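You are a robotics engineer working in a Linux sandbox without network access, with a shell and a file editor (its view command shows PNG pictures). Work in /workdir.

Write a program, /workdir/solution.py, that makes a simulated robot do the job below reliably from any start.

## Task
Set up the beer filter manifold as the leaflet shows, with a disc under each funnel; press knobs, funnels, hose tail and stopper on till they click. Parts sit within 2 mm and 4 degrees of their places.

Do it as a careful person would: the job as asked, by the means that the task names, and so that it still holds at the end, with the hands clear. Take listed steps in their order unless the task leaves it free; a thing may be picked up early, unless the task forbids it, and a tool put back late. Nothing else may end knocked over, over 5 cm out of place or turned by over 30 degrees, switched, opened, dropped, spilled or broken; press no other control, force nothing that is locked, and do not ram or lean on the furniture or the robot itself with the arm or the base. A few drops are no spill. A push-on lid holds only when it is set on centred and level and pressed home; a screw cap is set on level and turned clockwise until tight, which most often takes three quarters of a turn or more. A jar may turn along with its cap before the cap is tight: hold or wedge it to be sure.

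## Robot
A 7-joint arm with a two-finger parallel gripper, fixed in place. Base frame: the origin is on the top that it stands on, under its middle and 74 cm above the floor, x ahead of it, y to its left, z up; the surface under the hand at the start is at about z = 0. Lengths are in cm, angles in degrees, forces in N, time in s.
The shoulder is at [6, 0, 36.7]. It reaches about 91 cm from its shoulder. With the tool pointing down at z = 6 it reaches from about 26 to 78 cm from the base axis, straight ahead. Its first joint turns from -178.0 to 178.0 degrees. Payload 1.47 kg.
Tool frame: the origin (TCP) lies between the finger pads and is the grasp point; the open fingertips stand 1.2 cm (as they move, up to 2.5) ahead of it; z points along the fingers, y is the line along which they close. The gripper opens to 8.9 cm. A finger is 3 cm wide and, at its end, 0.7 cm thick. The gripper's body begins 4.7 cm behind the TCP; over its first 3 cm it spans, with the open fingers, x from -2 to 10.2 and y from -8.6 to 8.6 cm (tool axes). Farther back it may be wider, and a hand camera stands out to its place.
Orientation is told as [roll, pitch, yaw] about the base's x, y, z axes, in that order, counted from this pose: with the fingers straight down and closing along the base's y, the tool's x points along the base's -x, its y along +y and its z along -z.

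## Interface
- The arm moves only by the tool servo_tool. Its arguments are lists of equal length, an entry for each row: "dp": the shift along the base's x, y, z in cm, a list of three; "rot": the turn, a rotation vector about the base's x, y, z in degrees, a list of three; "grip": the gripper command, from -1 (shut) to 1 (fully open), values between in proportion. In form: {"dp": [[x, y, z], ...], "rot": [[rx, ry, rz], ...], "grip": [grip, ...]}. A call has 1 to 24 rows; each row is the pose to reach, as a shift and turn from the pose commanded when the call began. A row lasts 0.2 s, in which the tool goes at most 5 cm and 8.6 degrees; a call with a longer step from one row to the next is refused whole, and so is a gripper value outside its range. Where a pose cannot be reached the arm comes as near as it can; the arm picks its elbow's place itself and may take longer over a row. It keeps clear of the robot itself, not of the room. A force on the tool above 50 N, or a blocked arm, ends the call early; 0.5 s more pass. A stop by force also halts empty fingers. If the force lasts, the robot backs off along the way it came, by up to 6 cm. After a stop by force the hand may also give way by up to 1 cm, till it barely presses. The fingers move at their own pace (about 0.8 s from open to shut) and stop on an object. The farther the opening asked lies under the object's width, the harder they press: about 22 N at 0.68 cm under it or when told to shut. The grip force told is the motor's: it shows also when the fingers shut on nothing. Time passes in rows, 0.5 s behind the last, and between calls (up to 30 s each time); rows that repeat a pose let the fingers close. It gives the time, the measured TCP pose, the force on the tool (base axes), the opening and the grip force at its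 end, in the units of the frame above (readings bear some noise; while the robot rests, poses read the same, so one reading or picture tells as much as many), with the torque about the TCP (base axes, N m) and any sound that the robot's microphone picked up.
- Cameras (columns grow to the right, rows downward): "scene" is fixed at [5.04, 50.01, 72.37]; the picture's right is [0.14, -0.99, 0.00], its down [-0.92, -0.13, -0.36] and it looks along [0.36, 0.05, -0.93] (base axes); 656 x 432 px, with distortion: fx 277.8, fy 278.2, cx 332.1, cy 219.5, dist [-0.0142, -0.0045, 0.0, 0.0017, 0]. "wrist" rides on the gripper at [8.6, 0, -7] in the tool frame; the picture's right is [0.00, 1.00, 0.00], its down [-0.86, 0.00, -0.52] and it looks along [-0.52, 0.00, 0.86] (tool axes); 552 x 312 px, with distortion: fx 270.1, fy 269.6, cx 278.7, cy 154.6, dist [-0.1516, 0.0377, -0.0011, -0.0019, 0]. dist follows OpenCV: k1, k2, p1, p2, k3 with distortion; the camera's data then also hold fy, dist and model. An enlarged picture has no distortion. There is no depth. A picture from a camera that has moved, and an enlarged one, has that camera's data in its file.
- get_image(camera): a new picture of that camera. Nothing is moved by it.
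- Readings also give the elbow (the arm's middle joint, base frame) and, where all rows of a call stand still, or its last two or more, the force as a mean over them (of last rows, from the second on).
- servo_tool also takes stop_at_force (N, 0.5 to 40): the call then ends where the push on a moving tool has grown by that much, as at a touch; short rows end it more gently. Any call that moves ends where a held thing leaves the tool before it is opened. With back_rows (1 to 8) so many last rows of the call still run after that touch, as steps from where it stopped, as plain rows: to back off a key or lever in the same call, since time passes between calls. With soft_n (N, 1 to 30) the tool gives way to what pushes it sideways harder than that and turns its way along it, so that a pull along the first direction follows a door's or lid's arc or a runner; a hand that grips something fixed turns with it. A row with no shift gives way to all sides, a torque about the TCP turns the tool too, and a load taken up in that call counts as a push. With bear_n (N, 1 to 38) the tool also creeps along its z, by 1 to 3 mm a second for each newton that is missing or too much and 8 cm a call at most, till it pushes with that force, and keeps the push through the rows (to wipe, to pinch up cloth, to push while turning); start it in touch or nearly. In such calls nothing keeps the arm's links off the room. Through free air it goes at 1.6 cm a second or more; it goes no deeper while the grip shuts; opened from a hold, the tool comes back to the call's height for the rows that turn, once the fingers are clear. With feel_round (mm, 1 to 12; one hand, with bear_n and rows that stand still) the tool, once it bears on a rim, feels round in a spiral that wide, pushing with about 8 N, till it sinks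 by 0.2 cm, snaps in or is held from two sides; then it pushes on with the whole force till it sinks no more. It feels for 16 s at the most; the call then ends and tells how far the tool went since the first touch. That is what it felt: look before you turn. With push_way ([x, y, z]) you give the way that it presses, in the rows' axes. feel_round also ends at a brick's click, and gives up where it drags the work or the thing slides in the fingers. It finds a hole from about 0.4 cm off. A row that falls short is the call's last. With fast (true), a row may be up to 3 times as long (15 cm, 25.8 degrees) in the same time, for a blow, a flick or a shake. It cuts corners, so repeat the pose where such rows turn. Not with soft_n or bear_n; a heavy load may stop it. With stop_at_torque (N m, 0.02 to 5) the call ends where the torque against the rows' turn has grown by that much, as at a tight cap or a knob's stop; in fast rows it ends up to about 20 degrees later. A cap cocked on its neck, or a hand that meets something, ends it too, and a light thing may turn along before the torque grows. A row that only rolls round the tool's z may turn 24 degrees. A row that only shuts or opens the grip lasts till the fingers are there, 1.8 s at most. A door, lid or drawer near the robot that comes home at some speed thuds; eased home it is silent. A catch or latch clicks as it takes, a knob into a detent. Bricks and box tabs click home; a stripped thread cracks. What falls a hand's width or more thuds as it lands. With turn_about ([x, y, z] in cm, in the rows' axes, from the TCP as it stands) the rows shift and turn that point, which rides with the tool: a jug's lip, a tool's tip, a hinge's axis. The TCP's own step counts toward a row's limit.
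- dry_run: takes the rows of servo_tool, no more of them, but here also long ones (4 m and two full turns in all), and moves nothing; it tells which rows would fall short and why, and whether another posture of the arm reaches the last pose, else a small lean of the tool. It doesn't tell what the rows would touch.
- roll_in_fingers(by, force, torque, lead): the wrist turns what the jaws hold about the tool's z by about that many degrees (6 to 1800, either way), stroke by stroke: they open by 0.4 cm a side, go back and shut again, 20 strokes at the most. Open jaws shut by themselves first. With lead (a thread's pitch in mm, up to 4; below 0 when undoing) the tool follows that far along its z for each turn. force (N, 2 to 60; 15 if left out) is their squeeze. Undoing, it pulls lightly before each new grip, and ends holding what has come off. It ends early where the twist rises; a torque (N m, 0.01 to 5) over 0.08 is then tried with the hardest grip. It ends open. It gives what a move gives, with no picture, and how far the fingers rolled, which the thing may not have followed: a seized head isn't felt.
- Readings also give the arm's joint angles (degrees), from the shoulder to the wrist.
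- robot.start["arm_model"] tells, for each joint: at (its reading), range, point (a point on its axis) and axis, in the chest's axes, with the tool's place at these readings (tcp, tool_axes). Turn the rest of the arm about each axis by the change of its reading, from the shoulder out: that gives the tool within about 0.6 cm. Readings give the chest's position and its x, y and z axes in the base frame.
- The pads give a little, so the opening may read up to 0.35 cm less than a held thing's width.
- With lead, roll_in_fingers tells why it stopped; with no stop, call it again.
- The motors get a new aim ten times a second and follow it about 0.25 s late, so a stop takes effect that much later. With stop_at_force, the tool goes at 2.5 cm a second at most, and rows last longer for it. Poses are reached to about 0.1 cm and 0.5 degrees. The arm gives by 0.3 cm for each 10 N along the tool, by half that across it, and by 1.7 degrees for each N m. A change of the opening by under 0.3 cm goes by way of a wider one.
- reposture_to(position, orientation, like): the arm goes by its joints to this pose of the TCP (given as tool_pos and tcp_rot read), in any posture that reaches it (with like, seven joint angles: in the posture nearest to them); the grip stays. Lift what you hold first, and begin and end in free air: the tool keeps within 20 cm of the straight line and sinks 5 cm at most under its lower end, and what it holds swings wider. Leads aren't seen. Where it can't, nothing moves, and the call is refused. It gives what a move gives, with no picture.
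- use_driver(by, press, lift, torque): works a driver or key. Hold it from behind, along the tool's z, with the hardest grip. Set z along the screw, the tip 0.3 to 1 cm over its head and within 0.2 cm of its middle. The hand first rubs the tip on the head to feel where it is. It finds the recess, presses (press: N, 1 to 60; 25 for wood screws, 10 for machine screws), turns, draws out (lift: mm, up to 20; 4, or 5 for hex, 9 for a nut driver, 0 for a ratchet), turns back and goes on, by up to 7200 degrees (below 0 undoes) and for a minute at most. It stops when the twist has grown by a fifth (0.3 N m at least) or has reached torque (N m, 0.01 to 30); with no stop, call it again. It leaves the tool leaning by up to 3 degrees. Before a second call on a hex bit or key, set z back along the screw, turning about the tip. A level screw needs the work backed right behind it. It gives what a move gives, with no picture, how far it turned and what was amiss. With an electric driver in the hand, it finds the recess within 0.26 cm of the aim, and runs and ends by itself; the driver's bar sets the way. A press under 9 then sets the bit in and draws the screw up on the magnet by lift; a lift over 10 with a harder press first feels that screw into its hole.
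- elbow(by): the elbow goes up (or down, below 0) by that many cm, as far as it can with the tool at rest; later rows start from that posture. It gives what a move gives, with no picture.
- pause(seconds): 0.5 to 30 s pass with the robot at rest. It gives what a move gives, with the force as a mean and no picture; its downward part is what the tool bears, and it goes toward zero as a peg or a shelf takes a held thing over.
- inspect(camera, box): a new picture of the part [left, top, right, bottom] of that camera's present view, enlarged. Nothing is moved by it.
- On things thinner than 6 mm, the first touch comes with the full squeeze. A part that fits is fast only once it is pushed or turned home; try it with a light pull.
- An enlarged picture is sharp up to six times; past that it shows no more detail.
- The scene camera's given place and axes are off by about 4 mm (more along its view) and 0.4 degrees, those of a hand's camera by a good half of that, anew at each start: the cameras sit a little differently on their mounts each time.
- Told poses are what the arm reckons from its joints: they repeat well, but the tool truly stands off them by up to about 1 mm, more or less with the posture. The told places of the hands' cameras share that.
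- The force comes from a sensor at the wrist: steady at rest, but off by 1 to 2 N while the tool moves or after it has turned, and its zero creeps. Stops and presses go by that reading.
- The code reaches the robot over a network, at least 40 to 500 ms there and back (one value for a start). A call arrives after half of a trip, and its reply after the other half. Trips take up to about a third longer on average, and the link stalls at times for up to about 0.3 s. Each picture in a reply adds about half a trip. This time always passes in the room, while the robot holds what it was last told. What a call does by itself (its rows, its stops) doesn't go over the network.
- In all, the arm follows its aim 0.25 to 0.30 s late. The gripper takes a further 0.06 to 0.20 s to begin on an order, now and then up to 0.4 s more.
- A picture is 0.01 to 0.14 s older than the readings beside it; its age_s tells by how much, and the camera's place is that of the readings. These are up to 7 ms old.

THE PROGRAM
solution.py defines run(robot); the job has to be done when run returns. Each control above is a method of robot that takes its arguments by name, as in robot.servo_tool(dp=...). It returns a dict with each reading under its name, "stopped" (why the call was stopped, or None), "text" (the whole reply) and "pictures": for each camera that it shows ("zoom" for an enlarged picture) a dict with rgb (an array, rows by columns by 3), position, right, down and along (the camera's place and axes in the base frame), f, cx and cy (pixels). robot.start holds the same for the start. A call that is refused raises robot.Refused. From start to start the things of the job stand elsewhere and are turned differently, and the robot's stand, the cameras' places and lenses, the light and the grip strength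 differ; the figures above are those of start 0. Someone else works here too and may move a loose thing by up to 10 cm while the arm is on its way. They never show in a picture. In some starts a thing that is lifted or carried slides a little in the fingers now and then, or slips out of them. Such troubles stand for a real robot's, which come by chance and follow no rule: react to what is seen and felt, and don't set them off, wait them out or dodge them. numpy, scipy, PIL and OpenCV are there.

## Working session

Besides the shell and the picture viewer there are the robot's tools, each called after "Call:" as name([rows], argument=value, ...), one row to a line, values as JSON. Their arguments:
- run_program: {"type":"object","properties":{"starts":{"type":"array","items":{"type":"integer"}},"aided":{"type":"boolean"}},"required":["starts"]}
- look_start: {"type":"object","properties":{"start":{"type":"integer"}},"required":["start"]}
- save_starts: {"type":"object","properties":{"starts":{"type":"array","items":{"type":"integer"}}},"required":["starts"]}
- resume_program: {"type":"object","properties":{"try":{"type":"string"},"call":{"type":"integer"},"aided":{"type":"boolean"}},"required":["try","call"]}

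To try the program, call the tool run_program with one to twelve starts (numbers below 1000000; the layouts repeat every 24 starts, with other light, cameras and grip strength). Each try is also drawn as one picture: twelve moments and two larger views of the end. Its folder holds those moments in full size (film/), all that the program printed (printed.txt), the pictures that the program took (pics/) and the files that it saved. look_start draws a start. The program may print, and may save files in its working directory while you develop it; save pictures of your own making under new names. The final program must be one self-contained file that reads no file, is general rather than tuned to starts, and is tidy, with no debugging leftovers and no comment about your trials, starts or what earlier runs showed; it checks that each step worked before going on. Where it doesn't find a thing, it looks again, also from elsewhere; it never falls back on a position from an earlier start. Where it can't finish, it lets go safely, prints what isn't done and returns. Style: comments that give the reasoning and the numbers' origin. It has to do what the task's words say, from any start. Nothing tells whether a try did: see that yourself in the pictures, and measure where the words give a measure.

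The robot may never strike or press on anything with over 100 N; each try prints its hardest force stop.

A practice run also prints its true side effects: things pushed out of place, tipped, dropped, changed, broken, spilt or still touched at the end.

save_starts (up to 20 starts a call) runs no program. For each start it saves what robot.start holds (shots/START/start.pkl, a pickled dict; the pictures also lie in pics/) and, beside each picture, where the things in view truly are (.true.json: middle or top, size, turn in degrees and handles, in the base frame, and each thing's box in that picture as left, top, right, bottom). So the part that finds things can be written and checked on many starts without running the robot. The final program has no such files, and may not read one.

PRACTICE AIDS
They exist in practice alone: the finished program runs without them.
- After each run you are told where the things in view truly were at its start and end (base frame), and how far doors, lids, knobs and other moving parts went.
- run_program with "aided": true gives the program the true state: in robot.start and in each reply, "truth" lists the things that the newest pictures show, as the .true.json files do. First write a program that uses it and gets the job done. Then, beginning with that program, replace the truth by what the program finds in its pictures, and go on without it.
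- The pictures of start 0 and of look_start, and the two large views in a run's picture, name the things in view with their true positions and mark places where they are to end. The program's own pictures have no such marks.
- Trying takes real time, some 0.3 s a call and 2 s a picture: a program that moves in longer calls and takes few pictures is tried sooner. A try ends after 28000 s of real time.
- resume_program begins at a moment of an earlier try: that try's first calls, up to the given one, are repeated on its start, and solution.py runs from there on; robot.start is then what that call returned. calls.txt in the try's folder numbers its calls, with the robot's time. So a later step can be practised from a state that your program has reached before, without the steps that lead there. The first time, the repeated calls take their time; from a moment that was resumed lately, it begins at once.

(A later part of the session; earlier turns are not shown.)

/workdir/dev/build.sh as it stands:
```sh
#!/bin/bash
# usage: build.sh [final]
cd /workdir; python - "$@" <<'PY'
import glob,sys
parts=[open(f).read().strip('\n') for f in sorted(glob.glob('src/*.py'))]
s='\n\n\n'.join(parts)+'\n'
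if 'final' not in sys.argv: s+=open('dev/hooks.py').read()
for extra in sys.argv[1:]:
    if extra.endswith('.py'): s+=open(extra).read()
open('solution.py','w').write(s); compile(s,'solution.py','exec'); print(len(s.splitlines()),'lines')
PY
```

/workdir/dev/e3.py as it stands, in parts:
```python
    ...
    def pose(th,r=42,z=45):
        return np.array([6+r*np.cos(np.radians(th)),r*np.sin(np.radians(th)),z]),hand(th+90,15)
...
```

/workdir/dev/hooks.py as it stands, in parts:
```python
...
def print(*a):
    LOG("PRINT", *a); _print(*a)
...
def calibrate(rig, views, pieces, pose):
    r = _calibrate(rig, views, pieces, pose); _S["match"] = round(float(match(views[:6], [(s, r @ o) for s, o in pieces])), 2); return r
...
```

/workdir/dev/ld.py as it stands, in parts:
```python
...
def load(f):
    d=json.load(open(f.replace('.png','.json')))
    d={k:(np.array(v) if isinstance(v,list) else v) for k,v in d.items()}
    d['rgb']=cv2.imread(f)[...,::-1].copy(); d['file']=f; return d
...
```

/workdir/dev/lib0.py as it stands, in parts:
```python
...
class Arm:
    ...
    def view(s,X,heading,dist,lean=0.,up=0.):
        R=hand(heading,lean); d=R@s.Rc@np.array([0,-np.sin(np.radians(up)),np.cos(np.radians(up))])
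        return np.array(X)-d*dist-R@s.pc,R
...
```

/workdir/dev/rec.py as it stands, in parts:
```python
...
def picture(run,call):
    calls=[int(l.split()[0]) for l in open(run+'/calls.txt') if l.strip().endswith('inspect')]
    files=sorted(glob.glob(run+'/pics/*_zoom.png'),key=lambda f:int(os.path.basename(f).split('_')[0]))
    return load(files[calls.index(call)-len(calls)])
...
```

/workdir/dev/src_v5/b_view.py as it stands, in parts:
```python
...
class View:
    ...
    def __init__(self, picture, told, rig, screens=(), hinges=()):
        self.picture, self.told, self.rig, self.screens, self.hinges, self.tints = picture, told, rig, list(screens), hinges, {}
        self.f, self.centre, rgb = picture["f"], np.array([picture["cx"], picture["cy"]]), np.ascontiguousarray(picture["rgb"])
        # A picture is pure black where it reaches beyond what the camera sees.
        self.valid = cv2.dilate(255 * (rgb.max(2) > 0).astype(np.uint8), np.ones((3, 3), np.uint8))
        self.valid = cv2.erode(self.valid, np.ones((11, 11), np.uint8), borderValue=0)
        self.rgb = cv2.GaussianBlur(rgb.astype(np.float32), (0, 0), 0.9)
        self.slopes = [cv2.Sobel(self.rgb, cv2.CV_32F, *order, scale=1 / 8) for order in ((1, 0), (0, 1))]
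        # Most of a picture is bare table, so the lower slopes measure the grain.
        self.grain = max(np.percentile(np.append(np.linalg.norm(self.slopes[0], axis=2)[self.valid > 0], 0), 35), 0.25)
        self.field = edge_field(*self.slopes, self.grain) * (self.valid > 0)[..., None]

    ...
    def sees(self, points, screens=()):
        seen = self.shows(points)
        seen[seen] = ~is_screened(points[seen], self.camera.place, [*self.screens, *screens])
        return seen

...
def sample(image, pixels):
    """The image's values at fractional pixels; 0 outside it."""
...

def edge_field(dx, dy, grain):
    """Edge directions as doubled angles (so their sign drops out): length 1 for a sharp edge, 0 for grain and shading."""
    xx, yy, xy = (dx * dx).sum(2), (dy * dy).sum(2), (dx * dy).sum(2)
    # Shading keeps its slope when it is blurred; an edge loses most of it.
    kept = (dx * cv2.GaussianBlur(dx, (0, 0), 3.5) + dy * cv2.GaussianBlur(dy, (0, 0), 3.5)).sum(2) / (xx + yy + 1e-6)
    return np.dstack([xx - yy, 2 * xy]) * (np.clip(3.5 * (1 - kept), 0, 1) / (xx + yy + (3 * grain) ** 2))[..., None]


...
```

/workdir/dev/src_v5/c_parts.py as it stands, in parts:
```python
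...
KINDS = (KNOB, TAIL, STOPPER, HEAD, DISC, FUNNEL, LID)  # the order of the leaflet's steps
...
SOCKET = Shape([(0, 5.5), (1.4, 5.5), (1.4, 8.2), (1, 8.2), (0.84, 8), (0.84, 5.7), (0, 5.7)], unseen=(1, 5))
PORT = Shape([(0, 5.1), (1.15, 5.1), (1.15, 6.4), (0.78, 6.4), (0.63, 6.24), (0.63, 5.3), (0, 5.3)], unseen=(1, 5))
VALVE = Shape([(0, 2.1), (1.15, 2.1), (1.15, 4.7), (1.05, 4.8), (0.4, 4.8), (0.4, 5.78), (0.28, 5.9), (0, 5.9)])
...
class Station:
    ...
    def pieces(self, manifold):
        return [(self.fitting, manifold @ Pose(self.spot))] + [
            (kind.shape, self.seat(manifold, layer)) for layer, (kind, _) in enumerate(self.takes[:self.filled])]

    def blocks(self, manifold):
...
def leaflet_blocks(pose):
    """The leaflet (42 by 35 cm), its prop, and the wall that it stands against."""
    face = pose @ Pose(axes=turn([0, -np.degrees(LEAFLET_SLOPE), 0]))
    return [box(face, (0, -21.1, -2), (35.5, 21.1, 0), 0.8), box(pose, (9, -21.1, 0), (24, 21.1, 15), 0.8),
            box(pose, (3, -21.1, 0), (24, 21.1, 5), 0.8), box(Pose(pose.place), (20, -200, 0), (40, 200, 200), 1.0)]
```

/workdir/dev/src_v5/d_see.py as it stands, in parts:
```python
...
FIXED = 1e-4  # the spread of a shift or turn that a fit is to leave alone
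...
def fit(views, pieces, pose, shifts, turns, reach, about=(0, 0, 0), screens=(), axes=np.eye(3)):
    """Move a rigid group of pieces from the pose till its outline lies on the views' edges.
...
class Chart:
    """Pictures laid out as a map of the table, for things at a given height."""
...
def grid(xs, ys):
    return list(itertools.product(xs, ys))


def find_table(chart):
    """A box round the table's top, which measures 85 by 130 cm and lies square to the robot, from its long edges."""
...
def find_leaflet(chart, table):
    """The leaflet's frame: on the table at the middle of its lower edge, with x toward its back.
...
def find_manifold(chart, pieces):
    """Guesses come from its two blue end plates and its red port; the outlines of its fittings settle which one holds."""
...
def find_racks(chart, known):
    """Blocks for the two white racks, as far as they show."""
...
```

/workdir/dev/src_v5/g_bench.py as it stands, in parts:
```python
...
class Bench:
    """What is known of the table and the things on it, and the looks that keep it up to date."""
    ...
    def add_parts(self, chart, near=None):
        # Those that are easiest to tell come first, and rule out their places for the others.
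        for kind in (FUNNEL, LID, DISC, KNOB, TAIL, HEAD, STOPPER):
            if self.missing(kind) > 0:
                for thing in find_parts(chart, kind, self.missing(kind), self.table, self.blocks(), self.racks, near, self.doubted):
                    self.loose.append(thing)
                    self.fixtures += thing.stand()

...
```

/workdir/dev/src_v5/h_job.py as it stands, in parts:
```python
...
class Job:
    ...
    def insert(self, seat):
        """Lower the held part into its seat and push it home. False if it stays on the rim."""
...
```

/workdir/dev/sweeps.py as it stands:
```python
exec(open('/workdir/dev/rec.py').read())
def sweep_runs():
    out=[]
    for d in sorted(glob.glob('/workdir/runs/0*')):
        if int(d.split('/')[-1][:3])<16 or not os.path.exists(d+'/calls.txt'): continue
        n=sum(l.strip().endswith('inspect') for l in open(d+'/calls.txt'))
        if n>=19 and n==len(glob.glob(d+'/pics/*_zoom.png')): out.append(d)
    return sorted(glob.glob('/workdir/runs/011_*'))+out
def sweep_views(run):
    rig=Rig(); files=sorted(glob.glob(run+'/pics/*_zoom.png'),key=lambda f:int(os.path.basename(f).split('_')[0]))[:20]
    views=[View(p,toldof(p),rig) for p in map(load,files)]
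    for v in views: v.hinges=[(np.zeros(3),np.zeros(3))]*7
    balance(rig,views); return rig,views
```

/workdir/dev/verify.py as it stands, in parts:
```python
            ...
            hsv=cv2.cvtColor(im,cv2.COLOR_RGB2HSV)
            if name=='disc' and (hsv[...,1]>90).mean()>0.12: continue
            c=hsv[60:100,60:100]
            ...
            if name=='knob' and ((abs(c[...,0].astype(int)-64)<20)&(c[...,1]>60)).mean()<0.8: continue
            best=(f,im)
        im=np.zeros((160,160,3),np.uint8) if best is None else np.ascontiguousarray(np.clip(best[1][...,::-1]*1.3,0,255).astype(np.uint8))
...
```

```bash
cd /workdir; grep -n "\.rgb\|\.slopes\|\.grain\|\.tints\|\.field" src/*.py dev/hooks.py | cut -c1-170
cat > /tmp/t3.py <<'E'
import resource,time
exec(open('/workdir/dev/sweeps.py').read())
out={}
for run in sys.argv[2:]:
    t0=time.process_time()
    rig,views=sweep_views(run)
    chart=Chart(views); table=find_table(chart)
    b=Bench(None,None)
    leaflet=find_leaflet(chart,table); m=find_manifold(chart,b.pieces()); m=calibrate(rig,chart.views,b.pieces(),m)
    m,score=fit(chart.views,b.pieces(),m,(0.5,0.5,FIXED),(FIXED,FIXED,1),0.4)
    b.manifold,b.table,b.leaflet,b.fixtures=m,table,leaflet_blocks(leaflet),[]
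    b.racks=find_racks(chart,b.blocks()); b.add_parts(chart)
    out[run]=(m.place,[(t.kind.name,t.middle,t.tilt,t.score) for t in b.loose],[r.pose.place for r in b.racks],leaflet.place)
    print(run,len(b.loose),round(score,3),f'cpu {time.process_time()-t0:.1f} peak {resource.getrusage(0).ru_maxrss/1024:.0f} MB', 'cache MB',round(sum(a.nbytes for s in [k.shape for k in KINDS]+[SOCKET,PORT,VALVE] for v in s.known.values() for a in v)/1e6,1),flush=True)
    del rig,views,chart
pickle.dump(out,open(sys.argv[1],'wb'))
E
export OMP_NUM_THREADS=1; python /tmp/t3.py /tmp/old1.pkl runs/069_start14[4678] & python /tmp/t3.py /tmp/old2.pkl runs/069_start15[0134]; wait
```

```text
src/b_view.py:18:        self.picture, self.told, self.rig, self.screens, self.hinges, self.tints = picture, told, rig, list(screens), hinges, {}
src/b_view.py:23:        self.rgb = cv2.GaussianBlur(rgb.astype(np.float32), (0, 0), 0.9)
src/b_view.py:24:        self.slopes = [cv2.Sobel(self.rgb, cv2.CV_32F, *order, scale=1 / 8) for order in ((1, 0), (0, 1))]
src/b_view.py:26:        self.grain = max(np.percentile(np.append(np.linalg.norm(self.slopes[0], axis=2)[self.valid > 0], 0), 35), 0.25)
src/b_view.py:27:        self.field = edge_field(*self.slopes, self.grain) * (self.valid > 0)[..., None]
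src/b_view.py:44:        if colour not in self.tints:
src/b_view.py:45:            rgb = cv2.GaussianBlur(self.rgb, (0, 0), 0.8) / self.rig.cast
src/b_view.py:53:            self.tints[colour] = (fits & (self.valid > 0)).astype(np.float32)
src/b_view.py:54:        return self.tints[colour]
src/b_view.py:132:        return float((sample(self.view.field, self.pixels) * self.doubled).sum(1) @ self.weights)
src/b_view.py:142:        dx, dy = (sample(slope, grid) for slope in view.slopes)
src/b_view.py:146:        strength = np.maximum((sample(view.field, grid[:, 1:-1]) * outline.doubled[:, None]).sum(2), 0)
src/d_see.py:64:        grey = view.rgb[..., 1]
src/d_see.py:82:    field = sample(view.field, outline.pixels[keep].astype(np.float32) + moves[:, None])
src/d_see.py:140:    colours = np.vstack([sample(view.rgb, view.pixels(ring[view.shows(ring)])) for view in views])
src/d_see.py:188:        grey = np.log(self.layer(lambda view: view.rgb[..., 1], z) + 1)
src/d_see.py:251:            total += (sample(outline.view.field, pixels) * outline.doubled).sum(2) @ outline.weights
src/d_see.py:280:    blur, strength = 1.5 * view.f / view.camera.place[2], np.linalg.norm(view.field, axis=2)
src/d_see.py:282:    return cv2.GaussianBlur(strength * clear, (0, 0), blur) - np.linalg.norm(cv2.GaussianBlur(view.field * clear[..., None], (0, 0), blur), axis=2)
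runs/069_start144 17 0.757 cpu 19.3 peak 435 MB cache MB 2.0
runs/069_start150 17 0.701 cpu 19.8 peak 436 MB cache MB 2.4
runs/069_start146 17 0.709 cpu 19.9 peak 441 MB cache MB 2.7
runs/069_start151 17 0.715 cpu 21.5 peak 436 MB cache MB 3.3
runs/069_start153 17 0.701 cpu 17.4 peak 436 MB cache MB 3.5
runs/069_start154 17 0.664 cpu 16.6 peak 438 MB cache MB 3.7
runs/069_start147 17 0.568 cpu 136.7 peak 441 MB cache MB 8.7
runs/069_start148 17 0.704 cpu 51.9 peak 462 MB cache MB 9.3
```

```bash
cd /workdir; python - <<'E'
import sys; sys.path.insert(0,'dev'); from sub import sub
sub('b_view.py',
('''        self.rgb = cv2.GaussianBlur(rgb.astype(np.float32), (0, 0), 0.9)
        self.slopes = [cv2.Sobel(self.rgb, cv2.CV_32F, *order, scale=1 / 8) for order in ((1, 0), (0, 1))]
        # Most of a picture is bare table, so the lower slopes measure the grain.
        self.grain = max(np.percentile(np.append(np.linalg.norm(self.slopes[0], axis=2)[self.valid > 0], 0), 35), 0.25)
        self.field = edge_field(*self.slopes, self.grain) * (self.valid > 0)[..., None]
''','''        dx, dy = slopes(self.rgb)
        # Most of a picture is bare table, so the lower slopes measure the grain.
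        grain = max(np.percentile(np.append(np.linalg.norm(dx, axis=2)[self.valid > 0], 0), 35), 0.25)
        self.field = (edge_field(dx, dy, grain) * (self.valid > 0)[..., None]).astype(np.float32)

    @property
    def rgb(self):
        """The smoothed picture. It is not kept, as a survey holds some thirty views at once."""
        return smoothed(self.picture["rgb"])
'''),
('''            self.tints[colour] = (fits & (self.valid > 0)).astype(np.float32)
        return self.tints[colour]
''','''            self.tints[colour] = np.packbits(fits & (self.valid > 0), axis=1)
        return np.unpackbits(self.tints[colour], axis=1, count=self.valid.shape[1]).astype(np.float32)
'''),
('''        self.f, self.centre, rgb = picture["f"], np.array([picture["cx"], picture["cy"]]), np.ascontiguousarray(picture["rgb"])
        # A picture is pure black where it reaches beyond what the camera sees.
        self.valid = cv2.dilate(255 * (rgb.max(2) > 0).astype(np.uint8), np.ones((3, 3), np.uint8))
''','''        self.f, self.centre = picture["f"], np.array([picture["cx"], picture["cy"]])
        # A picture is pure black where it reaches beyond what the camera sees.
        self.valid = cv2.dilate(255 * (picture["rgb"].max(2) > 0).astype(np.uint8), np.ones((3, 3), np.uint8))
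'''),
('''def edge_field(dx, dy, grain):''','''def smoothed(rgb):
    return cv2.GaussianBlur(np.ascontiguousarray(rgb, np.float32), (0, 0), 0.9)


def slopes(image):
    return [cv2.Sobel(image, cv2.CV_32F, *order, scale=1 / 8) for order in ((1, 0), (0, 1))]


def edge_field(dx, dy, grain):'''),
('''        dx, dy = (sample(slope, grid) for slope in view.slopes)
''','''        # Only the patch round the outline is needed, with the 6 pixels that smoothing and slopes draw on.
        left, top = np.maximum(grid.min((0, 1)) - 6, 0).astype(int)
        right, bottom = grid.max((0, 1)).astype(int) + 8
        dx, dy = (sample(slope, grid - [left, top]) for slope in slopes(smoothed(view.picture["rgb"][top:bottom, left:right])))
'''))
E
export OMP_NUM_THREADS=1; python /tmp/t3.py /tmp/new1.pkl runs/069_start14[4678] & python /tmp/t3.py /tmp/new2.pkl runs/069_start15[0134]; wait
python - <<'E'
import pickle,numpy as np
for i in (1,2):
    a,b=(pickle.load(open(f'/tmp/{w}{i}.pkl','rb')) for w in ('old','new'))
    for r in a:
        d=max(min(np.linalg.norm(t[1]-u[1]) for u in b[r][1] if u[0]==t[0]) for t in a[r][1])
        print(r,'manifold',np.abs(a[r][0]-b[r][0]).max().round(4),'parts',round(d,4),'score',round(max(abs(x-y) for x,y in zip(sorted(t[3] for t in a[r][1]),sorted(t[3] for t in b[r][1]))),4),[ (t[0],t[1].round(1).tolist(),round(t[2]),round(t[3],2)) for t in b[r][1] if t[3]<0.6])
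E
```

```text
runs/069_start150 17 0.701 cpu 19.0 peak 159 MB cache MB 2.4
runs/069_start144 17 0.757 cpu 19.6 peak 159 MB cache MB 2.0
runs/069_start151 17 0.715 cpu 17.6 peak 168 MB cache MB 3.3
runs/069_start146 17 0.709 cpu 19.6 peak 166 MB cache MB 2.7
runs/069_start153 17 0.701 cpu 17.0 peak 169 MB cache MB 3.5
runs/069_start154 17 0.664 cpu 18.0 peak 170 MB cache MB 3.7
runs/069_start147 17 0.569 cpu 111.1 peak 178 MB cache MB 8.7
runs/069_start148 17 0.704 cpu 60.7 peak 188 MB cache MB 9.3
runs/069_start144 manifold 0.0 parts 0.0006 score 0.0001 []
runs/069_start146 manifold 0.0001 parts 0.0029 score 0.0007 []
runs/069_start147 manifold 0.0003 parts 0.5712 score 0.1218 [('filter head', [23.2, -41.4, 2.0], 75, np.float64(0.53))]
runs/069_start148 manifold 0.0 parts 0.0002 score 0.0001 []
runs/069_start150 manifold 0.0001 parts 0.0039 score 0.0013 []
runs/069_start151 manifold 0.0001 parts 0.0009 score 0.0002 []
runs/069_start153 manifold 0.0 parts 0.0001 score 0.0001 []
runs/069_start154 manifold 0.0 parts 0.0007 score 0.0004 []
```

```bash
cd /workdir; dev/build.sh final; python dev/unused.py; cp solution.py dev/final_v4.py; diff dev/final_v3.py solution.py
```

```text
2060 lines
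unused []
longest line 147 6
[]
201c201
<         self.f, self.centre, rgb = picture["f"], np.array([picture["cx"], picture["cy"]]), np.ascontiguousarray(picture["rgb"])
---
>         self.f, self.centre = picture["f"], np.array([picture["cx"], picture["cy"]])
203c203
<         self.valid = cv2.dilate(255 * (rgb.max(2) > 0).astype(np.uint8), np.ones((3, 3), np.uint8))
---
>         self.valid = cv2.dilate(255 * (picture["rgb"].max(2) > 0).astype(np.uint8), np.ones((3, 3), np.uint8))
205,206c205
<         self.rgb = cv2.GaussianBlur(rgb.astype(np.float32), (0, 0), 0.9)
<         self.slopes = [cv2.Sobel(self.rgb, cv2.CV_32F, *order, scale=1 / 8) for order in ((1, 0), (0, 1))]
---
>         dx, dy = slopes(self.rgb)
208,209c207,213
<         self.grain = max(np.percentile(np.append(np.linalg.norm(self.slopes[0], axis=2)[self.valid > 0], 0), 35), 0.25)
<         self.field = edge_field(*self.slopes, self.grain) * (self.valid > 0)[..., None]
---
>         grain = max(np.percentile(np.append(np.linalg.norm(dx, axis=2)[self.valid > 0], 0), 35), 0.25)
>         self.field = (edge_field(dx, dy, grain) * (self.valid > 0)[..., None]).astype(np.float32)
> 
>     @property
>     def rgb(self):
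>         """The smoothed picture. It is not kept, as a survey holds some thirty views at once."""
>         return smoothed(self.picture["rgb"])
235,236c239,240
<             self.tints[colour] = (fits & (self.valid > 0)).astype(np.float32)
<         return self.tints[colour]
---
>             self.tints[colour] = np.packbits(fits & (self.valid > 0), axis=1)
>         return np.unpackbits(self.tints[colour], axis=1, count=self.valid.shape[1]).astype(np.float32)
285a290,297
> def smoothed(rgb):
>     return cv2.GaussianBlur(np.ascontiguousarray(rgb, np.float32), (0, 0), 0.9)
> 
> 
> def slopes(image):
>     return [cv2.Sobel(image, cv2.CV_32F, *order, scale=1 / 8) for order in ((1, 0), (0, 1))]
> 
> 
324c336,339
<         dx, dy = (sample(slope, grid) for slope in view.slopes)
---
>         # Only the patch round the outline is needed, with the 6 pixels that smoothing and slopes draw on.
>         left, top = np.maximum(grid.min((0, 1)) - 6, 0).astype(int)
>         right, bottom = grid.max((0, 1)).astype(int) + 8
>         dx, dy = (sample(slope, grid - [left, top]) for slope in slopes(smoothed(view.picture["rgb"][top:bottom, left:right])))
```

Call:
run_program(starts=[147,148,156,157,158,159,160,161,162,163,164,165])

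```text
start 147: the program ran to its end; ended at 1422 s after 844 calls; force stops 0; side effects: none; picture: runs/070_start147/film.png
truly, at the start (base frame, cm): filter manifold middle [31.3, -17.0, 4.1], turned -90.0 degrees; filter head middle [23.1, -41.5, 1.9], turned -104.0 degrees; sintered disc middle [33.4, -41.1, 2.1], turned -90.0 degrees; funnel lid middle [39.5, 12.8, 1.4], turned -14.0 degrees; filter head middle [27.2, -69.5, 2.7], turned -145.0 degrees; sintered disc middle [33.4, -49.1, 2.1], turned -90.0 degrees; funnel lid middle [37.7, 26.7, 1.4], turned -104.0 degrees; filter head middle [18.5, -68.3, 2.7], turned -99.0 degrees; sintered disc middle [33.4, -57.1, 2.1], turned -90.0 degrees; funnel lid middle [48.9, 20.5, 1.4], turned 81.0 degrees; filter funnel middle [42.6, -11.1, 3.4], turned 98.0 degrees; valve knob middle [43.4, 5.1, 1.0], turned -13.0 degrees; filter funnel middle [50.0, 30.9, 3.4], turned -92.0 degrees; valve knob middle [20.7, -9.8, 1.0], turned 130.0 degrees; filter funnel middle [26.8, 15.6, 3.4], turned 121.0 degrees; valve knob middle [21.1, -2.5, 1.0], turned 134.0 degrees
truly, at the end (base frame, cm): filter manifold middle [31.3, -17.0, 4.1], turned -90.0 degrees; funnel lid middle [31.5, -7.5, 17.6], turned -52.0 degrees; funnel lid middle [31.5, -26.5, 17.6], turned 175.0 degrees; funnel lid middle [31.5, -17.0, 17.6], turned 25.0 degrees; filter funnel middle [31.4, -7.5, 13.5], turned 58.0 degrees; valve knob middle [26.3, -26.5, 5.8], turned -164.0 degrees; filter funnel middle [31.5, -26.5, 13.5], turned -171.0 degrees; valve knob middle [26.3, -7.5, 5.8], turned -162.0 degrees; filter funnel middle [31.5, -17.0, 13.5], turned 57.0 degrees; valve knob middle [26.3, -17.0, 5.8], turned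 -49.0 degrees; hose tail middle [31.5, -32.5, 7.5], turned -100.0 degrees; manifold leaflet middle [61.9, -17.0, 13.3], turned -90.0 degrees; disc rest middle [33.4, -49.1, 0.9], turned -90.0 degrees; fitting holder middle [44.0, -47.0, 1.3], turned -90.0 degrees; filter head holder middle [16.1, -47.1, 1.8], turned -111.0 degrees
Looking again, as the hose tail lies otherwise than it seemed.
Looking again, as the stopper lies otherwise than it seemed.
Looking again, as the filter head is not where it was.
Looking again, as the filter head is not where it was.
Looking again, as the filter head is not where it was.
Looking again, as it slipped out of the fingers.

start 148: the program ran to its end; ended at 1240 s after 789 calls; force stops 0; side effects: none; picture: runs/070_start148/film.png
truly, at the start (base frame, cm): filter manifold middle [28.9, 12.0, 4.1], turned -84.0 degrees; filter head middle [27.3, -13.3, 2.0], turned 80.0 degrees; sintered disc middle [33.1, -14.8, 2.1], turned -84.0 degrees; funnel lid middle [25.5, 41.4, 1.4], turned 143.0 degrees; filter head middle [9.9, -25.2, 2.7], turned -88.0 degrees; sintered disc middle [33.9, -22.7, 2.1], turned -84.0 degrees; funnel lid middle [51.1, 42.6, 1.4], turned -26.0 degrees; filter head middle [39.1, -43.3, 2.7], turned 26.0 degrees; sintered disc middle [34.7, -30.7, 2.1], turned -84.0 degrees; funnel lid middle [37.9, 63.5, 1.4], turned 116.0 degrees; filter funnel middle [12.3, 36.6, 3.4], turned -21.0 degrees; valve knob middle [42.7, 31.6, 1.0], turned -17.0 degrees; filter funnel middle [1.1, 36.5, 3.4], turned 94.0 degrees; valve knob middle [34.5, 45.4, 1.0], turned 104.0 degrees; filter funnel middle [11.4, 58.4, 3.4], turned 75.0 degrees; valve knob middle [41.3, 20.0, 1.0],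 turned 72.0 degrees
truly, at the end (base frame, cm): filter manifold middle [28.9, 12.1, 4.1], turned -84.0 degrees; funnel lid middle [28.1, 21.6, 17.6], turned 129.0 degrees; funnel lid middle [29.1, 12.1, 17.6], turned 13.0 degrees; funnel lid middle [30.1, 2.7, 17.6], turned 66.0 degrees; filter funnel middle [28.1, 21.6, 13.5], turned -48.0 degrees; filter funnel middle [29.1, 12.1, 13.5], turned 25.0 degrees; valve knob middle [24.8, 2.1, 5.8], turned 77.0 degrees; filter funnel middle [30.0, 2.6, 13.5], turned -5.0 degrees; valve knob middle [22.9, 21.0, 5.8], turned 135.0 degrees; hose tail middle [30.6, -3.3, 7.5], turned 55.0 degrees; end stopper middle [27.5, 27.5, 6.6], turned 97.0 degrees; filter head holder middle [21.5, -20.6, 1.8], turned -92.0 degrees; fitting holder middle [44.0, -17.0, 1.3], turned -90.0 degrees; manifold leaflet middle [61.3, 14.0, 13.3], turned -92.0 degrees
Looking again, as it slipped out of the fingers.
Looking again, as it slipped out of the fingers.
Looking again, as the lid is not where it was.

start 156: the program ran to its end; ended at 1127 s after 718 calls; force stops 0; side effects: none; picture: runs/070_start156/film.png
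truly, at the start (base frame, cm): filter manifold middle [30.0, 11.9, 4.1], turned -91.0 degrees; filter head middle [42.3, 8.3, 2.7], turned -85.0 degrees; sintered disc middle [33.4, -12.7, 2.1], turned -89.0 degrees; funnel lid middle [9.0, 29.5, 1.4], turned 100.0 degrees; filter head middle [5.8, -30.0, 2.7], turned 8.0 degrees; sintered disc middle [33.6, -20.7, 2.1], turned -89.0 degrees; funnel lid middle [42.2, 26.9, 1.4], turned -56.0 degrees; filter head middle [52.9, -23.2, 2.7], turned 48.0 degrees; sintered disc middle [33.8, -28.7, 2.1], turned -89.0 degrees; funnel lid middle [27.1, 48.8, 1.4], turned -110.0 degrees; filter funnel middle [55.2, 43.7, 3.4], turned 174.0 degrees; valve knob middle [48.7, 48.0, 1.0], turned 159.0 degrees; filter funnel middle [8.0, 51.6, 3.4], turned 121.0 degrees; valve knob middle [41.2, 59.2, 1.0], turned 178.0 degrees; filter funnel middle [17.8, 53.5, 3.4], turned 70.0 degrees; valve knob middle [33.5, 38.8, 1.0], turned -15.0 degrees
truly, at the end (base frame, cm): filter manifold middle [29.9, 11.9, 4.1], turned -91.0 degrees; funnel lid middle [30.1, 11.9, 17.6], turned 48.0 degrees; funnel lid middle [30.3, 21.5, 17.6], turned 44.0 degrees; funnel lid middle [29.9, 2.4, 17.6], turned -173.0 degrees; filter funnel middle [30.3, 21.4, 13.5], turned -142.0 degrees; valve knob middle [24.8, 12.0, 5.8], turned 12.0 degrees; filter funnel middle [29.8, 2.4, 13.5], turned 32.0 degrees; valve knob middle [24.6, 2.5, 5.8], turned -160.0 degrees; filter funnel middle [30.1, 11.9, 13.5], turned -42.0 degrees; valve knob middle [25.1, 21.5, 5.8], turned 47.0 degrees; hose tail middle [29.6, -3.6, 7.5], turned 162.0 degrees; end stopper middle [30.4, 27.4, 6.6], turned 115.0 degrees; fitting holder middle [42.3, -10.7, 1.3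], turned -96.0 degrees; filter head holder middle [23.0, -21.0, 1.8], turned -90.0 degrees; disc rest middle [33.6, -20.7, 0.9], turned -89.0 degrees; manifold leaflet middle [61.9, 13.0, 13.3], turned -90.0 degrees
Looking again, as the stopper lies otherwise than it seemed.

start 157: the program ran to its end; ended at 1218 s after 769 calls; force stops 0; side effects: none; picture: runs/070_start157/film.png
truly, at the start (base frame, cm): filter manifold middle [31.5, 17.0, 4.1], turned -90.0 degrees; filter head middle [47.1, -22.3, 2.7], turned -28.0 degrees; sintered disc middle [33.7, -8.0, 2.1], turned -90.0 degrees; funnel lid middle [12.2, 63.9, 1.4], turned 64.0 degrees; filter head middle [50.6, -33.6, 2.7], turned -30.0 degrees; sintered disc middle [33.7, -16.0, 2.1], turned -90.0 degrees; funnel lid middle [42.9, 45.1, 1.4], turned 98.0 degrees; filter head middle [30.1, -35.6, 2.7], turned 86.0 degrees; sintered disc middle [33.7, -24.0, 2.1], turned -90.0 degrees; funnel lid middle [52.3, 47.6, 1.4], turned 156.0 degrees; filter funnel middle [10.1, 40.0, 3.4], turned -101.0 degrees; valve knob middle [55.2, 55.5, 1.0], turned -114.0 degrees; filter funnel middle [14.8, 50.9, 3.4], turned 167.0 degrees; valve knob middle [8.8, 30.9, 1.0], turned 152.0 degrees; filter funnel middle [32.1, 56.2, 3.4], turned -84.0 degrees; valve knob middle [43.1, 34.2, 1.0], turned -37.0 degrees
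truly, at the end (base frame, cm): filter manifold middle [31.4, 17.0, 4.1], turned -90.0 degrees; filter head middle [31.6, 26.5, 8.3], turned -34.0 degrees; funnel lid middle [31.6, 7.5, 17.6], turned -9.0 degrees; funnel lid middle [31.6, 26.6, 17.6], turned 88.0 degrees; funnel lid middle [31.7, 17.0, 17.6], turned 157.0 degrees; filter funnel middle [31.6, 26.5, 13.5], turned -135.0 degrees; valve knob middle [26.4, 7.5, 5.8], turned 3.0 degrees; filter funnel middle [31.6, 17.0, 13.5], turned -42.0 degrees; valve knob middle [26.4, 17.0, 5.8], turned 109.0 degrees; filter funnel middle [31.6, 7.5, 13.5], turned -83.0 degrees; valve knob middle [26.4, 26.5, 5.8], turned 7.0 degrees; hose tail middle [31.5, 1.5, 7.5], turned 24.0 degrees; end stopper middle [31.7, 32.5, 6.6], turned -52.0 degrees; manifold leaflet middle [59.8, 20.0, 13.3], turned -90.0 degrees; fitting holder middle [46.5, -10.7, 1.3], turned -88.0 degrees; filter head holder middle [23.0, -16.0, 1.8], turned -90.0 degrees
Looking again, as it slipped out of the fingers.
Looking again, as the funnel is not home.

start 158: the program ran to its end; ended at 1270 s after 767 calls; force stops 0; side effects: none; picture: runs/070_start158/film.png
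truly, at the start (base frame, cm): filter manifold middle [32.0, 16.8, 4.1], turned -91.0 degrees; filter head middle [20.7, -31.4, 2.7], turned -147.0 degrees; sintered disc middle [35.9, -10.5, 2.1], turned -93.0 degrees; funnel lid middle [26.0, 55.3, 1.4], turned 106.0 degrees; filter head middle [56.3, -25.8, 2.7], turned 158.0 degrees; sintered disc middle [35.4, -18.5, 2.1], turned -93.0 degrees; funnel lid middle [45.0, 17.4, 1.4], turned -25.0 degrees; filter head middle [20.5, -14.0, 1.9], turned 136.0 degrees; sintered disc middle [35.0, -26.5, 2.1], turned -93.0 degrees; funnel lid middle [31.5, 66.2, 1.4], turned -96.0 degrees; filter funnel middle [46.6, 61.6, 3.4], turned -70.0 degrees; valve knob middle [10.5, 24.7, 1.0], turned 107.0 degrees; filter funnel middle [20.3, 69.0, 3.4], turned -29.0 degrees; valve knob middle [4.3, 36.5, 1.0], turned 68.0 degrees; filter funnel middle [24.5, 43.8, 3.4], turned -161.0 degrees; valve knob middle [53.2, 44.6, 1.0], turned -166.0 degrees
truly, at the end (base frame, cm): filter manifold middle [32.0, 16.8, 4.1], turned -91.0 degrees; funnel lid middle [32.1, 16.8, 17.6], turned 65.0 degrees; funnel lid middle [32.4, 26.4, 17.6], turned -7.0 degrees; funnel lid middle [32.0, 7.3, 17.6], turned -149.0 degrees; filter funnel middle [32.1, 16.8, 13.5], turned -18.0 degrees; valve knob middle [27.2, 26.4, 5.8], turned -171.0 degrees; filter funnel middle [32.0, 7.3, 13.5], turned -89.0 degrees; valve knob middle [27.0, 16.9, 5.8], turned 91.0 degrees; filter funnel middle [32.3, 26.4, 13.5], turned 169.0 degrees; valve knob middle [26.8, 7.4, 5.8], turned 100.0 degrees; hose tail middle [31.8, 1.3, 7.5], turned -27.0 degrees; end stopper middle [32.5, 32.3, 6.6], turned 41.0 degrees; manifold leaflet middle [61.1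, 18.5, 13.3], turned -90.0 degrees
Looking again, as the filter head is not where it was.

start 159: the program ran to its end; ended at 1143 s after 715 calls; force stops 0; side effects: none; picture: runs/070_start159/film.png
truly, at the start (base frame, cm): filter manifold middle [30.2, 11.4, 4.1], turned -92.0 degrees; filter head middle [23.0, -13.0, 3.7], turned -90.0 degrees; sintered disc middle [32.1, -14.2, 2.1], turned -91.0 degrees; funnel lid middle [10.0, 31.0, 1.4], turned -146.0 degrees; filter head middle [9.5, -26.9, 2.7], turned -41.0 degrees; sintered disc middle [32.0, -22.2, 2.1], turned -91.0 degrees; funnel lid middle [28.4, 52.2, 1.4], turned 21.0 degrees; filter head middle [23.4, -40.6, 2.7], turned -133.0 degrees; sintered disc middle [31.9, -30.2, 2.1], turned -91.0 degrees; funnel lid middle [40.3, 49.7, 1.4], turned -2.0 degrees; filter funnel middle [27.5, 41.3, 3.4], turned 64.0 degrees; valve knob middle [48.2, 43.4, 1.0], turned -170.0 degrees; filter funnel middle [0.7, 54.0, 3.4], turned -144.0 degrees; valve knob middle [41.3, 16.2, 1.0], turned -142.0 degrees; filter funnel middle [43.6, 60.5, 3.4], turned -147.0 degrees; valve knob middle [39.7, 37.1, 1.0], turned 177.0 degrees
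truly, at the end (base frame, cm): filter manifold middle [30.1, 11.4, 4.1], turned -92.0 degrees; funnel lid middle [30.6, 20.9, 17.6], turned 86.0 degrees; funnel lid middle [30.0, 1.9, 17.6], turned -37.0 degrees; funnel lid middle [30.3, 11.4, 17.6], turned -35.0 degrees; filter funnel middle [30.6, 20.8, 13.5], turned 46.0 degrees; valve knob middle [24.8, 2.1, 5.8], turned -116.0 degrees; filter funnel middle [30.0, 1.9, 13.5], turned 131.0 degrees; valve knob middle [25.4, 21.0, 5.8], turned -106.0 degrees; filter funnel middle [30.3, 11.3, 13.5], turned 173.0 degrees; valve knob middle [25.1, 11.6, 5.8], turned 155.0 degrees; hose tail middle [29.8, -4.1, 7.5], turned -62.0 degrees; end stopper middle [30.9, 26.9, 6.6], turned 85.0 degrees; manifold leaflet middle [60.9, 1.1, 13.3], turned -91.0 degrees; filter head holder middle [23.0, -21.0, 1.8], turned -90.0 degrees; fitting holder middle [44.0, -17.0, 1.3], turned -90.0 degrees
Looking again, as the valve knob is not where it was.
Looking again, as the stopper lies otherwise than it seemed.

start 160: the program ran to its end; ended at 1284 s after 816 calls; force stops 0; side effects: none; picture: runs/070_start160/film.png
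truly, at the start (base frame, cm): filter manifold middle [31.1, 1.8, 4.1], turned -91.0 degrees; filter head middle [45.4, -10.3, 2.7], turned -2.0 degrees; sintered disc middle [32.5, -23.4, 2.1], turned -79.0 degrees; funnel lid middle [43.2, 7.3, 1.4], turned 99.0 degrees; filter head middle [15.8, -46.8, 2.7], turned -73.0 degrees; sintered disc middle [34.1, -31.3, 2.1], turned -79.0 degrees; funnel lid middle [44.5, 22.9, 1.4], turned 117.0 degrees; filter head middle [51.0, -39.8, 2.7], turned -85.0 degrees; sintered disc middle [35.6, -39.1, 2.1], turned -79.0 degrees; funnel lid middle [25.1, 52.8, 1.4], turned 89.0 degrees; filter funnel middle [45.9, 32.3, 3.4], turned 29.0 degrees; valve knob middle [21.3, 19.8, 1.0], turned -52.0 degrees; filter funnel middle [7.2, 31.6, 3.4], turned 176.0 degrees; valve knob middle [32.0, 34.5, 1.0], turned 78.0 degrees; filter funnel middle [27.5, 43.1, 3.4], turned 138.0 degrees; valve knob middle [36.9, 43.6, 1.0], turned -142.0 degrees
truly, at the end (base frame, cm): filter manifold middle [31.1, 1.8, 4.1], turned -91.0 degrees; funnel lid middle [31.4, 11.3, 17.6], turned 91.0 degrees; funnel lid middle [31.2, 1.8, 17.6], turned 127.0 degrees; funnel lid middle [31.1, -7.7, 17.6], turned 6.0 degrees; filter funnel middle [31.4, 11.2, 13.5], turned 32.0 degrees; valve knob middle [26.2, 11.4, 5.8], turned -38.0 degrees; filter funnel middle [31.2, 1.8, 13.5], turned 46.0 degrees; valve knob middle [26.1, 1.9, 5.8], turned 122.0 degrees; filter funnel middle [31.1, -7.7, 13.5], turned 58.0 degrees; valve knob middle [25.9, -7.6, 5.8], turned -166.0 degrees; hose tail middle [31.0, -13.7, 7.5], turned 168.0 degrees; end stopper middle [31.5, 17.3, 6.6], turned 3.0 degrees; filter head holder middle [23.0, -31.0, 1.8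], turned -90.0 degrees; manifold leaflet middle [61.3, 6.3, 13.3], turned -90.0 degrees; disc rest middle [34.1, -31.3, 0.9], turned -79.0 degrees
Looking again, as the stopper lies otherwise than it seemed.
Looking again, as it slipped out of the fingers.

start 161: the program ran to its end; ended at 1364 s after 797 calls; force stops 0; side effects: none; picture: runs/070_start161/film.png
truly, at the start (base frame, cm): filter manifold middle [31.8, 8.1, 4.1], turned -93.0 degrees; filter head middle [50.9, -36.5, 2.7], turned -125.0 degrees; sintered disc middle [32.8, -18.9, 2.1], turned -95.0 degrees; funnel lid middle [34.0, 32.8, 1.4], turned -1.0 degrees; filter head middle [35.7, -44.5, 2.7], turned 127.0 degrees; sintered disc middle [32.0, -26.9, 2.1], turned -95.0 degrees; funnel lid middle [14.2, 29.2, 1.4], turned -108.0 degrees; filter head middle [5.7, -40.5, 2.7], turned -170.0 degrees; sintered disc middle [31.3, -34.8, 2.1], turned -95.0 degrees; funnel lid middle [1.3, 40.3, 1.4], turned -136.0 degrees; filter funnel middle [16.4, 57.6, 3.4], turned 74.0 degrees; valve knob middle [42.0, 28.2, 1.0], turned 81.0 degrees; filter funnel middle [41.0, 43.1, 3.4], turned 10.0 degrees; valve knob middle [29.3, 53.4, 1.0], turned -66.0 degrees; filter funnel middle [56.2, 41.9, 3.4], turned 142.0 degrees; valve knob middle [24.2, 35.6, 1.0], turned -90.0 degrees
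truly, at the end (base frame, cm): filter manifold middle [31.7, 8.1, 4.1], turned -93.0 degrees; filter head middle [32.5, 17.5, 8.3], turned -34.0 degrees; funnel lid middle [32.5, 17.6, 17.6], turned 13.0 degrees; funnel lid middle [31.9, 8.1, 17.6], turned -140.0 degrees; funnel lid middle [31.4, -1.4, 17.6], turned 122.0 degrees; filter funnel middle [31.4, -1.4, 13.5], turned -8.0 degrees; valve knob middle [27.3, 17.8, 5.8], turned 29.0 degrees; filter funnel middle [32.5, 17.5, 13.5], turned -5.0 degrees; valve knob middle [26.1, -1.1, 5.8], turned -73.0 degrees; filter funnel middle [31.9, 8.1, 13.5], turned -180.0 degrees; valve knob middle [26.7, 8.4, 5.8], turned -80.0 degrees; hose tail middle [31.0, -7.4, 7.5], turned -131.0 degrees; manifold leaflet middle [60.2, 11.3, 13.3], turned -91.0 degrees; filter head holder middle [23.0, -26.0, 1.8], turned -90.0 degrees; fitting holder middle [45.7, -23.6, 1.3], turned -127.0 degrees
Looking again, as it slipped out of the fingers.
Looking again, as the valve knob is not home.
Looking again, as the stopper lies otherwise than it seemed.

start 162: the program ran to its end; ended at 1419 s after 806 calls; force stops 0; side effects: none; picture: runs/070_start162/film.png
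truly, at the start (base frame, cm): filter manifold middle [25.0, 10.1, 4.1], turned -91.0 degrees; filter head middle [36.5, -6.9, 2.7], turned -161.0 degrees; sintered disc middle [27.4, -15.8, 2.1], turned -96.0 degrees; funnel lid middle [39.3, 30.5, 1.4], turned -113.0 degrees; filter head middle [8.0, -37.7, 2.7], turned 104.0 degrees; sintered disc middle [26.6, -23.7, 2.1], turned -96.0 degrees; funnel lid middle [35.5, 44.2, 1.4], turned 70.0 degrees; filter head middle [44.3, -35.8, 2.7], turned 101.0 degrees; sintered disc middle [25.8, -31.7, 2.1], turned -96.0 degrees; funnel lid middle [-2.6, 30.9, 1.4], turned -96.0 degrees; filter funnel middle [11.4, 27.6, 3.4], turned 63.0 degrees; valve knob middle [35.9, 14.8, 1.0], turned 89.0 degrees; filter funnel middle [0.5, 43.9, 3.4], turned 134.0 degrees; valve knob middle [18.9, 55.6, 1.0], turned -94.0 degrees; filter funnel middle [33.2, 61.9, 3.4], turned 136.0 degrees; valve knob middle [42.9, 42.5, 1.0], turned 111.0 degrees
truly, at the end (base frame, cm): filter manifold middle [25.3, 11.8, 4.1], turned -90.0 degrees; funnel lid middle [25.4, 21.3, 17.6], turned -107.0 degrees; funnel lid middle [25.5, 11.8, 17.6], turned 46.0 degrees; funnel lid middle [25.5, 2.3, 17.6], turned 158.0 degrees; filter funnel middle [25.4, 21.3, 13.5], turned -9.0 degrees; valve knob middle [20.3, 21.3, 5.8], turned 131.0 degrees; filter funnel middle [25.5, 11.8, 13.5], turned 11.0 degrees; valve knob middle [20.3, 2.3, 5.8], turned -71.0 degrees; filter funnel middle [25.5, 2.3, 13.5], turned 42.0 degrees; valve knob middle [20.3, 11.8, 5.8], turned 125.0 degrees; hose tail middle [25.5, -3.7, 7.5], turned -49.0 degrees; end stopper middle [25.4, 27.3, 6.6], turned -110.0 degrees; manifold leaflet middle [55.4, 9.9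, 13.3], turned -91.0 degrees
Looking again, as the manifold had to be drawn away from the stopper.
Looking again, as the lid is not where it was.

start 163: the program ran to its end; ended at 1238 s after 721 calls; force stops 0; side effects: none; picture: runs/070_start163/film.png
truly, at the start (base frame, cm): filter manifold middle [26.2, 14.5, 4.1], turned -87.0 degrees; filter head middle [18.9, -40.3, 2.7], turned 78.0 degrees; sintered disc middle [33.7, -10.5, 2.1], turned -94.0 degrees; funnel lid middle [61.8, 41.1, 1.4], turned 23.0 degrees; filter head middle [58.9, -14.5, 2.7], turned -78.0 degrees; sintered disc middle [33.2, -18.5, 2.1], turned -94.0 degrees; funnel lid middle [43.4, 32.9, 1.4], turned 34.0 degrees; filter head middle [43.6, -21.2, 2.7], turned -53.0 degrees; sintered disc middle [32.6, -26.5, 2.1], turned -94.0 degrees; funnel lid middle [34.0, 47.6, 1.4], turned 178.0 degrees; filter funnel middle [21.3, 48.1, 3.4], turned 166.0 degrees; valve knob middle [39.0, 15.3, 1.0], turned 158.0 degrees; filter funnel middle [43.3, 43.0, 3.4], turned 128.0 degrees; valve knob middle [6.9, 35.2, 1.0], turned 78.0 degrees; filter funnel middle [11.8, 51.5, 3.4], turned -147.0 degrees; valve knob middle [25.7, 41.4, 1.0], turned -84.0 degrees
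truly, at the end (base frame, cm): filter manifold middle [26.2, 14.5, 4.1], turned -87.0 degrees; funnel lid middle [27.0, 5.0, 17.6], turned -53.0 degrees; funnel lid middle [25.8, 24.0, 17.6], turned 42.0 degrees; funnel lid middle [26.4, 14.5, 17.6], turned 149.0 degrees; filter funnel middle [26.4, 14.5, 13.5], turned 90.0 degrees; valve knob middle [20.6, 23.7, 5.8], turned -79.0 degrees; filter funnel middle [25.8, 24.0, 13.5], turned 127.0 degrees; valve knob middle [21.7, 4.7, 5.8], turned 62.0 degrees; filter funnel middle [26.9, 5.0, 13.5], turned 121.0 degrees; valve knob middle [21.2, 14.2, 5.8], turned -32.0 degrees; hose tail middle [27.3, -0.9, 7.5], turned 12.0 degrees; end stopper middle [25.4, 30.0, 6.6], turned -112.0 degrees; fitting holder middle [43.7, -5.7, 1.3], turned -62.0 degrees; disc rest middle [33.2, -18.5, 0.9], turned -94.0 degrees; filter head holder middle [23.0, -21.0, 1.8], turned -90.0 degrees

start 164: the program ran to its end; ended at 1130 s after 775 calls; force stops 0; side effects: none; picture: runs/070_start164/film.png
truly, at the start (base frame, cm): filter manifold middle [29.9, 13.9, 4.1], turned -86.0 degrees; filter head middle [24.2, -11.7, 3.7], turned -93.0 degrees; sintered disc middle [34.4, -15.6, 2.1], turned -90.0 degrees; funnel lid middle [26.6, 65.5, 1.4], turned -31.0 degrees; filter head middle [23.8, -19.7, 3.7], turned -93.0 degrees; sintered disc middle [34.3, -23.6, 2.1], turned -90.0 degrees; funnel lid middle [42.2, 45.6, 1.4], turned -109.0 degrees; filter head middle [13.9, -29.8, 2.7], turned -178.0 degrees; sintered disc middle [34.3, -31.6, 2.1], turned -90.0 degrees; funnel lid middle [28.7, 41.8, 1.4], turned 88.0 degrees; filter funnel middle [17.8, 34.4, 3.4], turned -1.0 degrees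; valve knob middle [52.9, 35.7, 1.0], turned -19.0 degrees; filter funnel middle [43.3, 28.8, 3.4], turned -35.0 degrees; valve knob middle [50.2, 44.6, 1.0], turned 103.0 degrees; filter funnel middle [6.6, 55.4, 3.4], turned -17.0 degrees; valve knob middle [36.3, 38.7, 1.0], turned -118.0 degrees
truly, at the end (base frame, cm): filter manifold middle [29.8, 13.9, 4.1], turned -86.0 degrees; funnel lid middle [30.6, 4.4, 17.6], turned -93.0 degrees; funnel lid middle [30.0, 13.9, 17.6], turned -127.0 degrees; funnel lid middle [29.3, 23.4, 17.6], turned 68.0 degrees; filter funnel middle [30.0, 13.9, 13.5], turned -46.0 degrees; valve knob middle [24.7, 13.6, 5.8], turned 77.0 degrees; filter funnel middle [29.3, 23.4, 13.5], turned -5.0 degrees; valve knob middle [25.4, 4.1, 5.8], turned -67.0 degrees; filter funnel middle [30.6, 4.4, 13.5], turned -104.0 degrees; valve knob middle [24.1, 23.0, 5.8], turned -15.0 degrees; hose tail middle [30.9, -1.6, 7.5], turned -30.0 degrees; manifold leaflet middle [61.0, 10.4, 13.3], turned -92.0 degrees; filter head holder middle [23.8, -19.7, 1.8], turned -93.0 degrees; fitting holder middle [44.0, -17.0, 1.3], turned -90.0 degrees
Looking again, as the valve knob is not home.
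Looking again, as it slipped out of the fingers.

start 165: the program ran to its end; ended at 1280 s after 710 calls; force stops 0; side effects: none; picture: runs/070_start165/film.png
truly, at the start (base frame, cm): filter manifold middle [28.1, 13.2, 4.1], turned -80.0 degrees; filter head middle [14.5, -32.8, 2.7], turned -167.0 degrees; sintered disc middle [33.3, -12.6, 2.1], turned -82.0 degrees; funnel lid middle [44.8, 24.3, 1.4], turned -17.0 degrees; filter head middle [43.7, -34.6, 2.7], turned -50.0 degrees; sintered disc middle [34.4, -20.5, 2.1], turned -82.0 degrees; funnel lid middle [24.6, 55.4, 1.4], turned 152.0 degrees; filter head middle [46.1, -4.2, 2.7], turned -179.0 degrees; sintered disc middle [35.6, -28.4, 2.1], turned -82.0 degrees; funnel lid middle [43.0, 60.3, 1.4], turned 162.0 degrees; filter funnel middle [48.0, 46.3, 3.4], turned 77.0 degrees; valve knob middle [46.8, 13.9, 1.0], turned -132.0 degrees; filter funnel middle [20.5, 41.8, 3.4], turned -63.0 degrees; valve knob middle [48.3, 31.1, 1.0], turned -164.0 degrees; filter funnel middle [8.6, 47.3, 3.4], turned -13.0 degrees; valve knob middle [28.8, 47.5, 1.0], turned 62.0 degrees
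truly, at the end (base frame, cm): filter manifold middle [28.0, 13.2, 4.1], turned -79.0 degrees; funnel lid middle [26.5, 22.6, 17.6], turned -1.0 degrees; funnel lid middle [28.2, 13.2, 17.6], turned 114.0 degrees; funnel lid middle [29.9, 3.8, 17.6], turned 114.0 degrees; filter funnel middle [28.2, 13.2, 13.5], turned 56.0 degrees; valve knob middle [21.3, 21.6, 5.8], turned 6.0 degrees; filter funnel middle [26.5, 22.6, 13.5], turned -82.0 degrees; valve knob middle [23.1, 12.2, 5.8], turned 50.0 degrees; filter funnel middle [29.9, 3.9, 13.5], turned -88.0 degrees; valve knob middle [24.8, 2.9, 5.8], turned 88.0 degrees; hose tail middle [31.0, -2.0, 7.5], turned 156.0 degrees; end stopper middle [25.4, 28.4, 6.6], turned 107.0 degrees; manifold leaflet middle [61.9, 13.0, 13.3], turned -90.0 degrees; filter head holder middle [23.0, -21.0, 1.8], turned -90.0 degrees; fitting holder middle [44.0, -17.0, 1.3], turned -90.0 degrees; disc rest middle [34.4, -20.5, 0.9], turned -82.0 degrees
```

```bash
cd /workdir; python - <<'E'
s=open('dev/verify.py').read()
s=s.replace("if name=='disc' and (hsv[...,1]>90).mean()>0.12: continue","if name=='disc' and ((hsv[...,1]>90)&((abs(hsv[...,0].astype(int)-108)<12)|(abs(hsv[...,0].astype(int)-17)<7))).mean()>0.16: continue")
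s=s.replace("            best=(f,im)","            if name=='stopper' and best is not None and (s<40 or z>26): continue\n            best=(f,im)")
open('dev/verify.py','w').write(s)
E
python dev/verify.py runs/070_start147,31.3,-17,-90 runs/070_start148,28.9,12.1,-84 runs/070_start156,29.9,11.9,-91 runs/070_start157,31.4,17,-90 runs/070_start158,32,16.8,-91 runs/070_start159,30.1,11.4,-92 runs/070_start160,31.1,1.8,-91 runs/070_start161,31.7,8.1,-93 runs/070_start162,25.3,11.8,-90 runs/070_start163,26.2,14.5,-87 runs/070_start164,29.8,13.9,-86 runs/070_start165,28,13.2,-79
```

```text
(no output)
```

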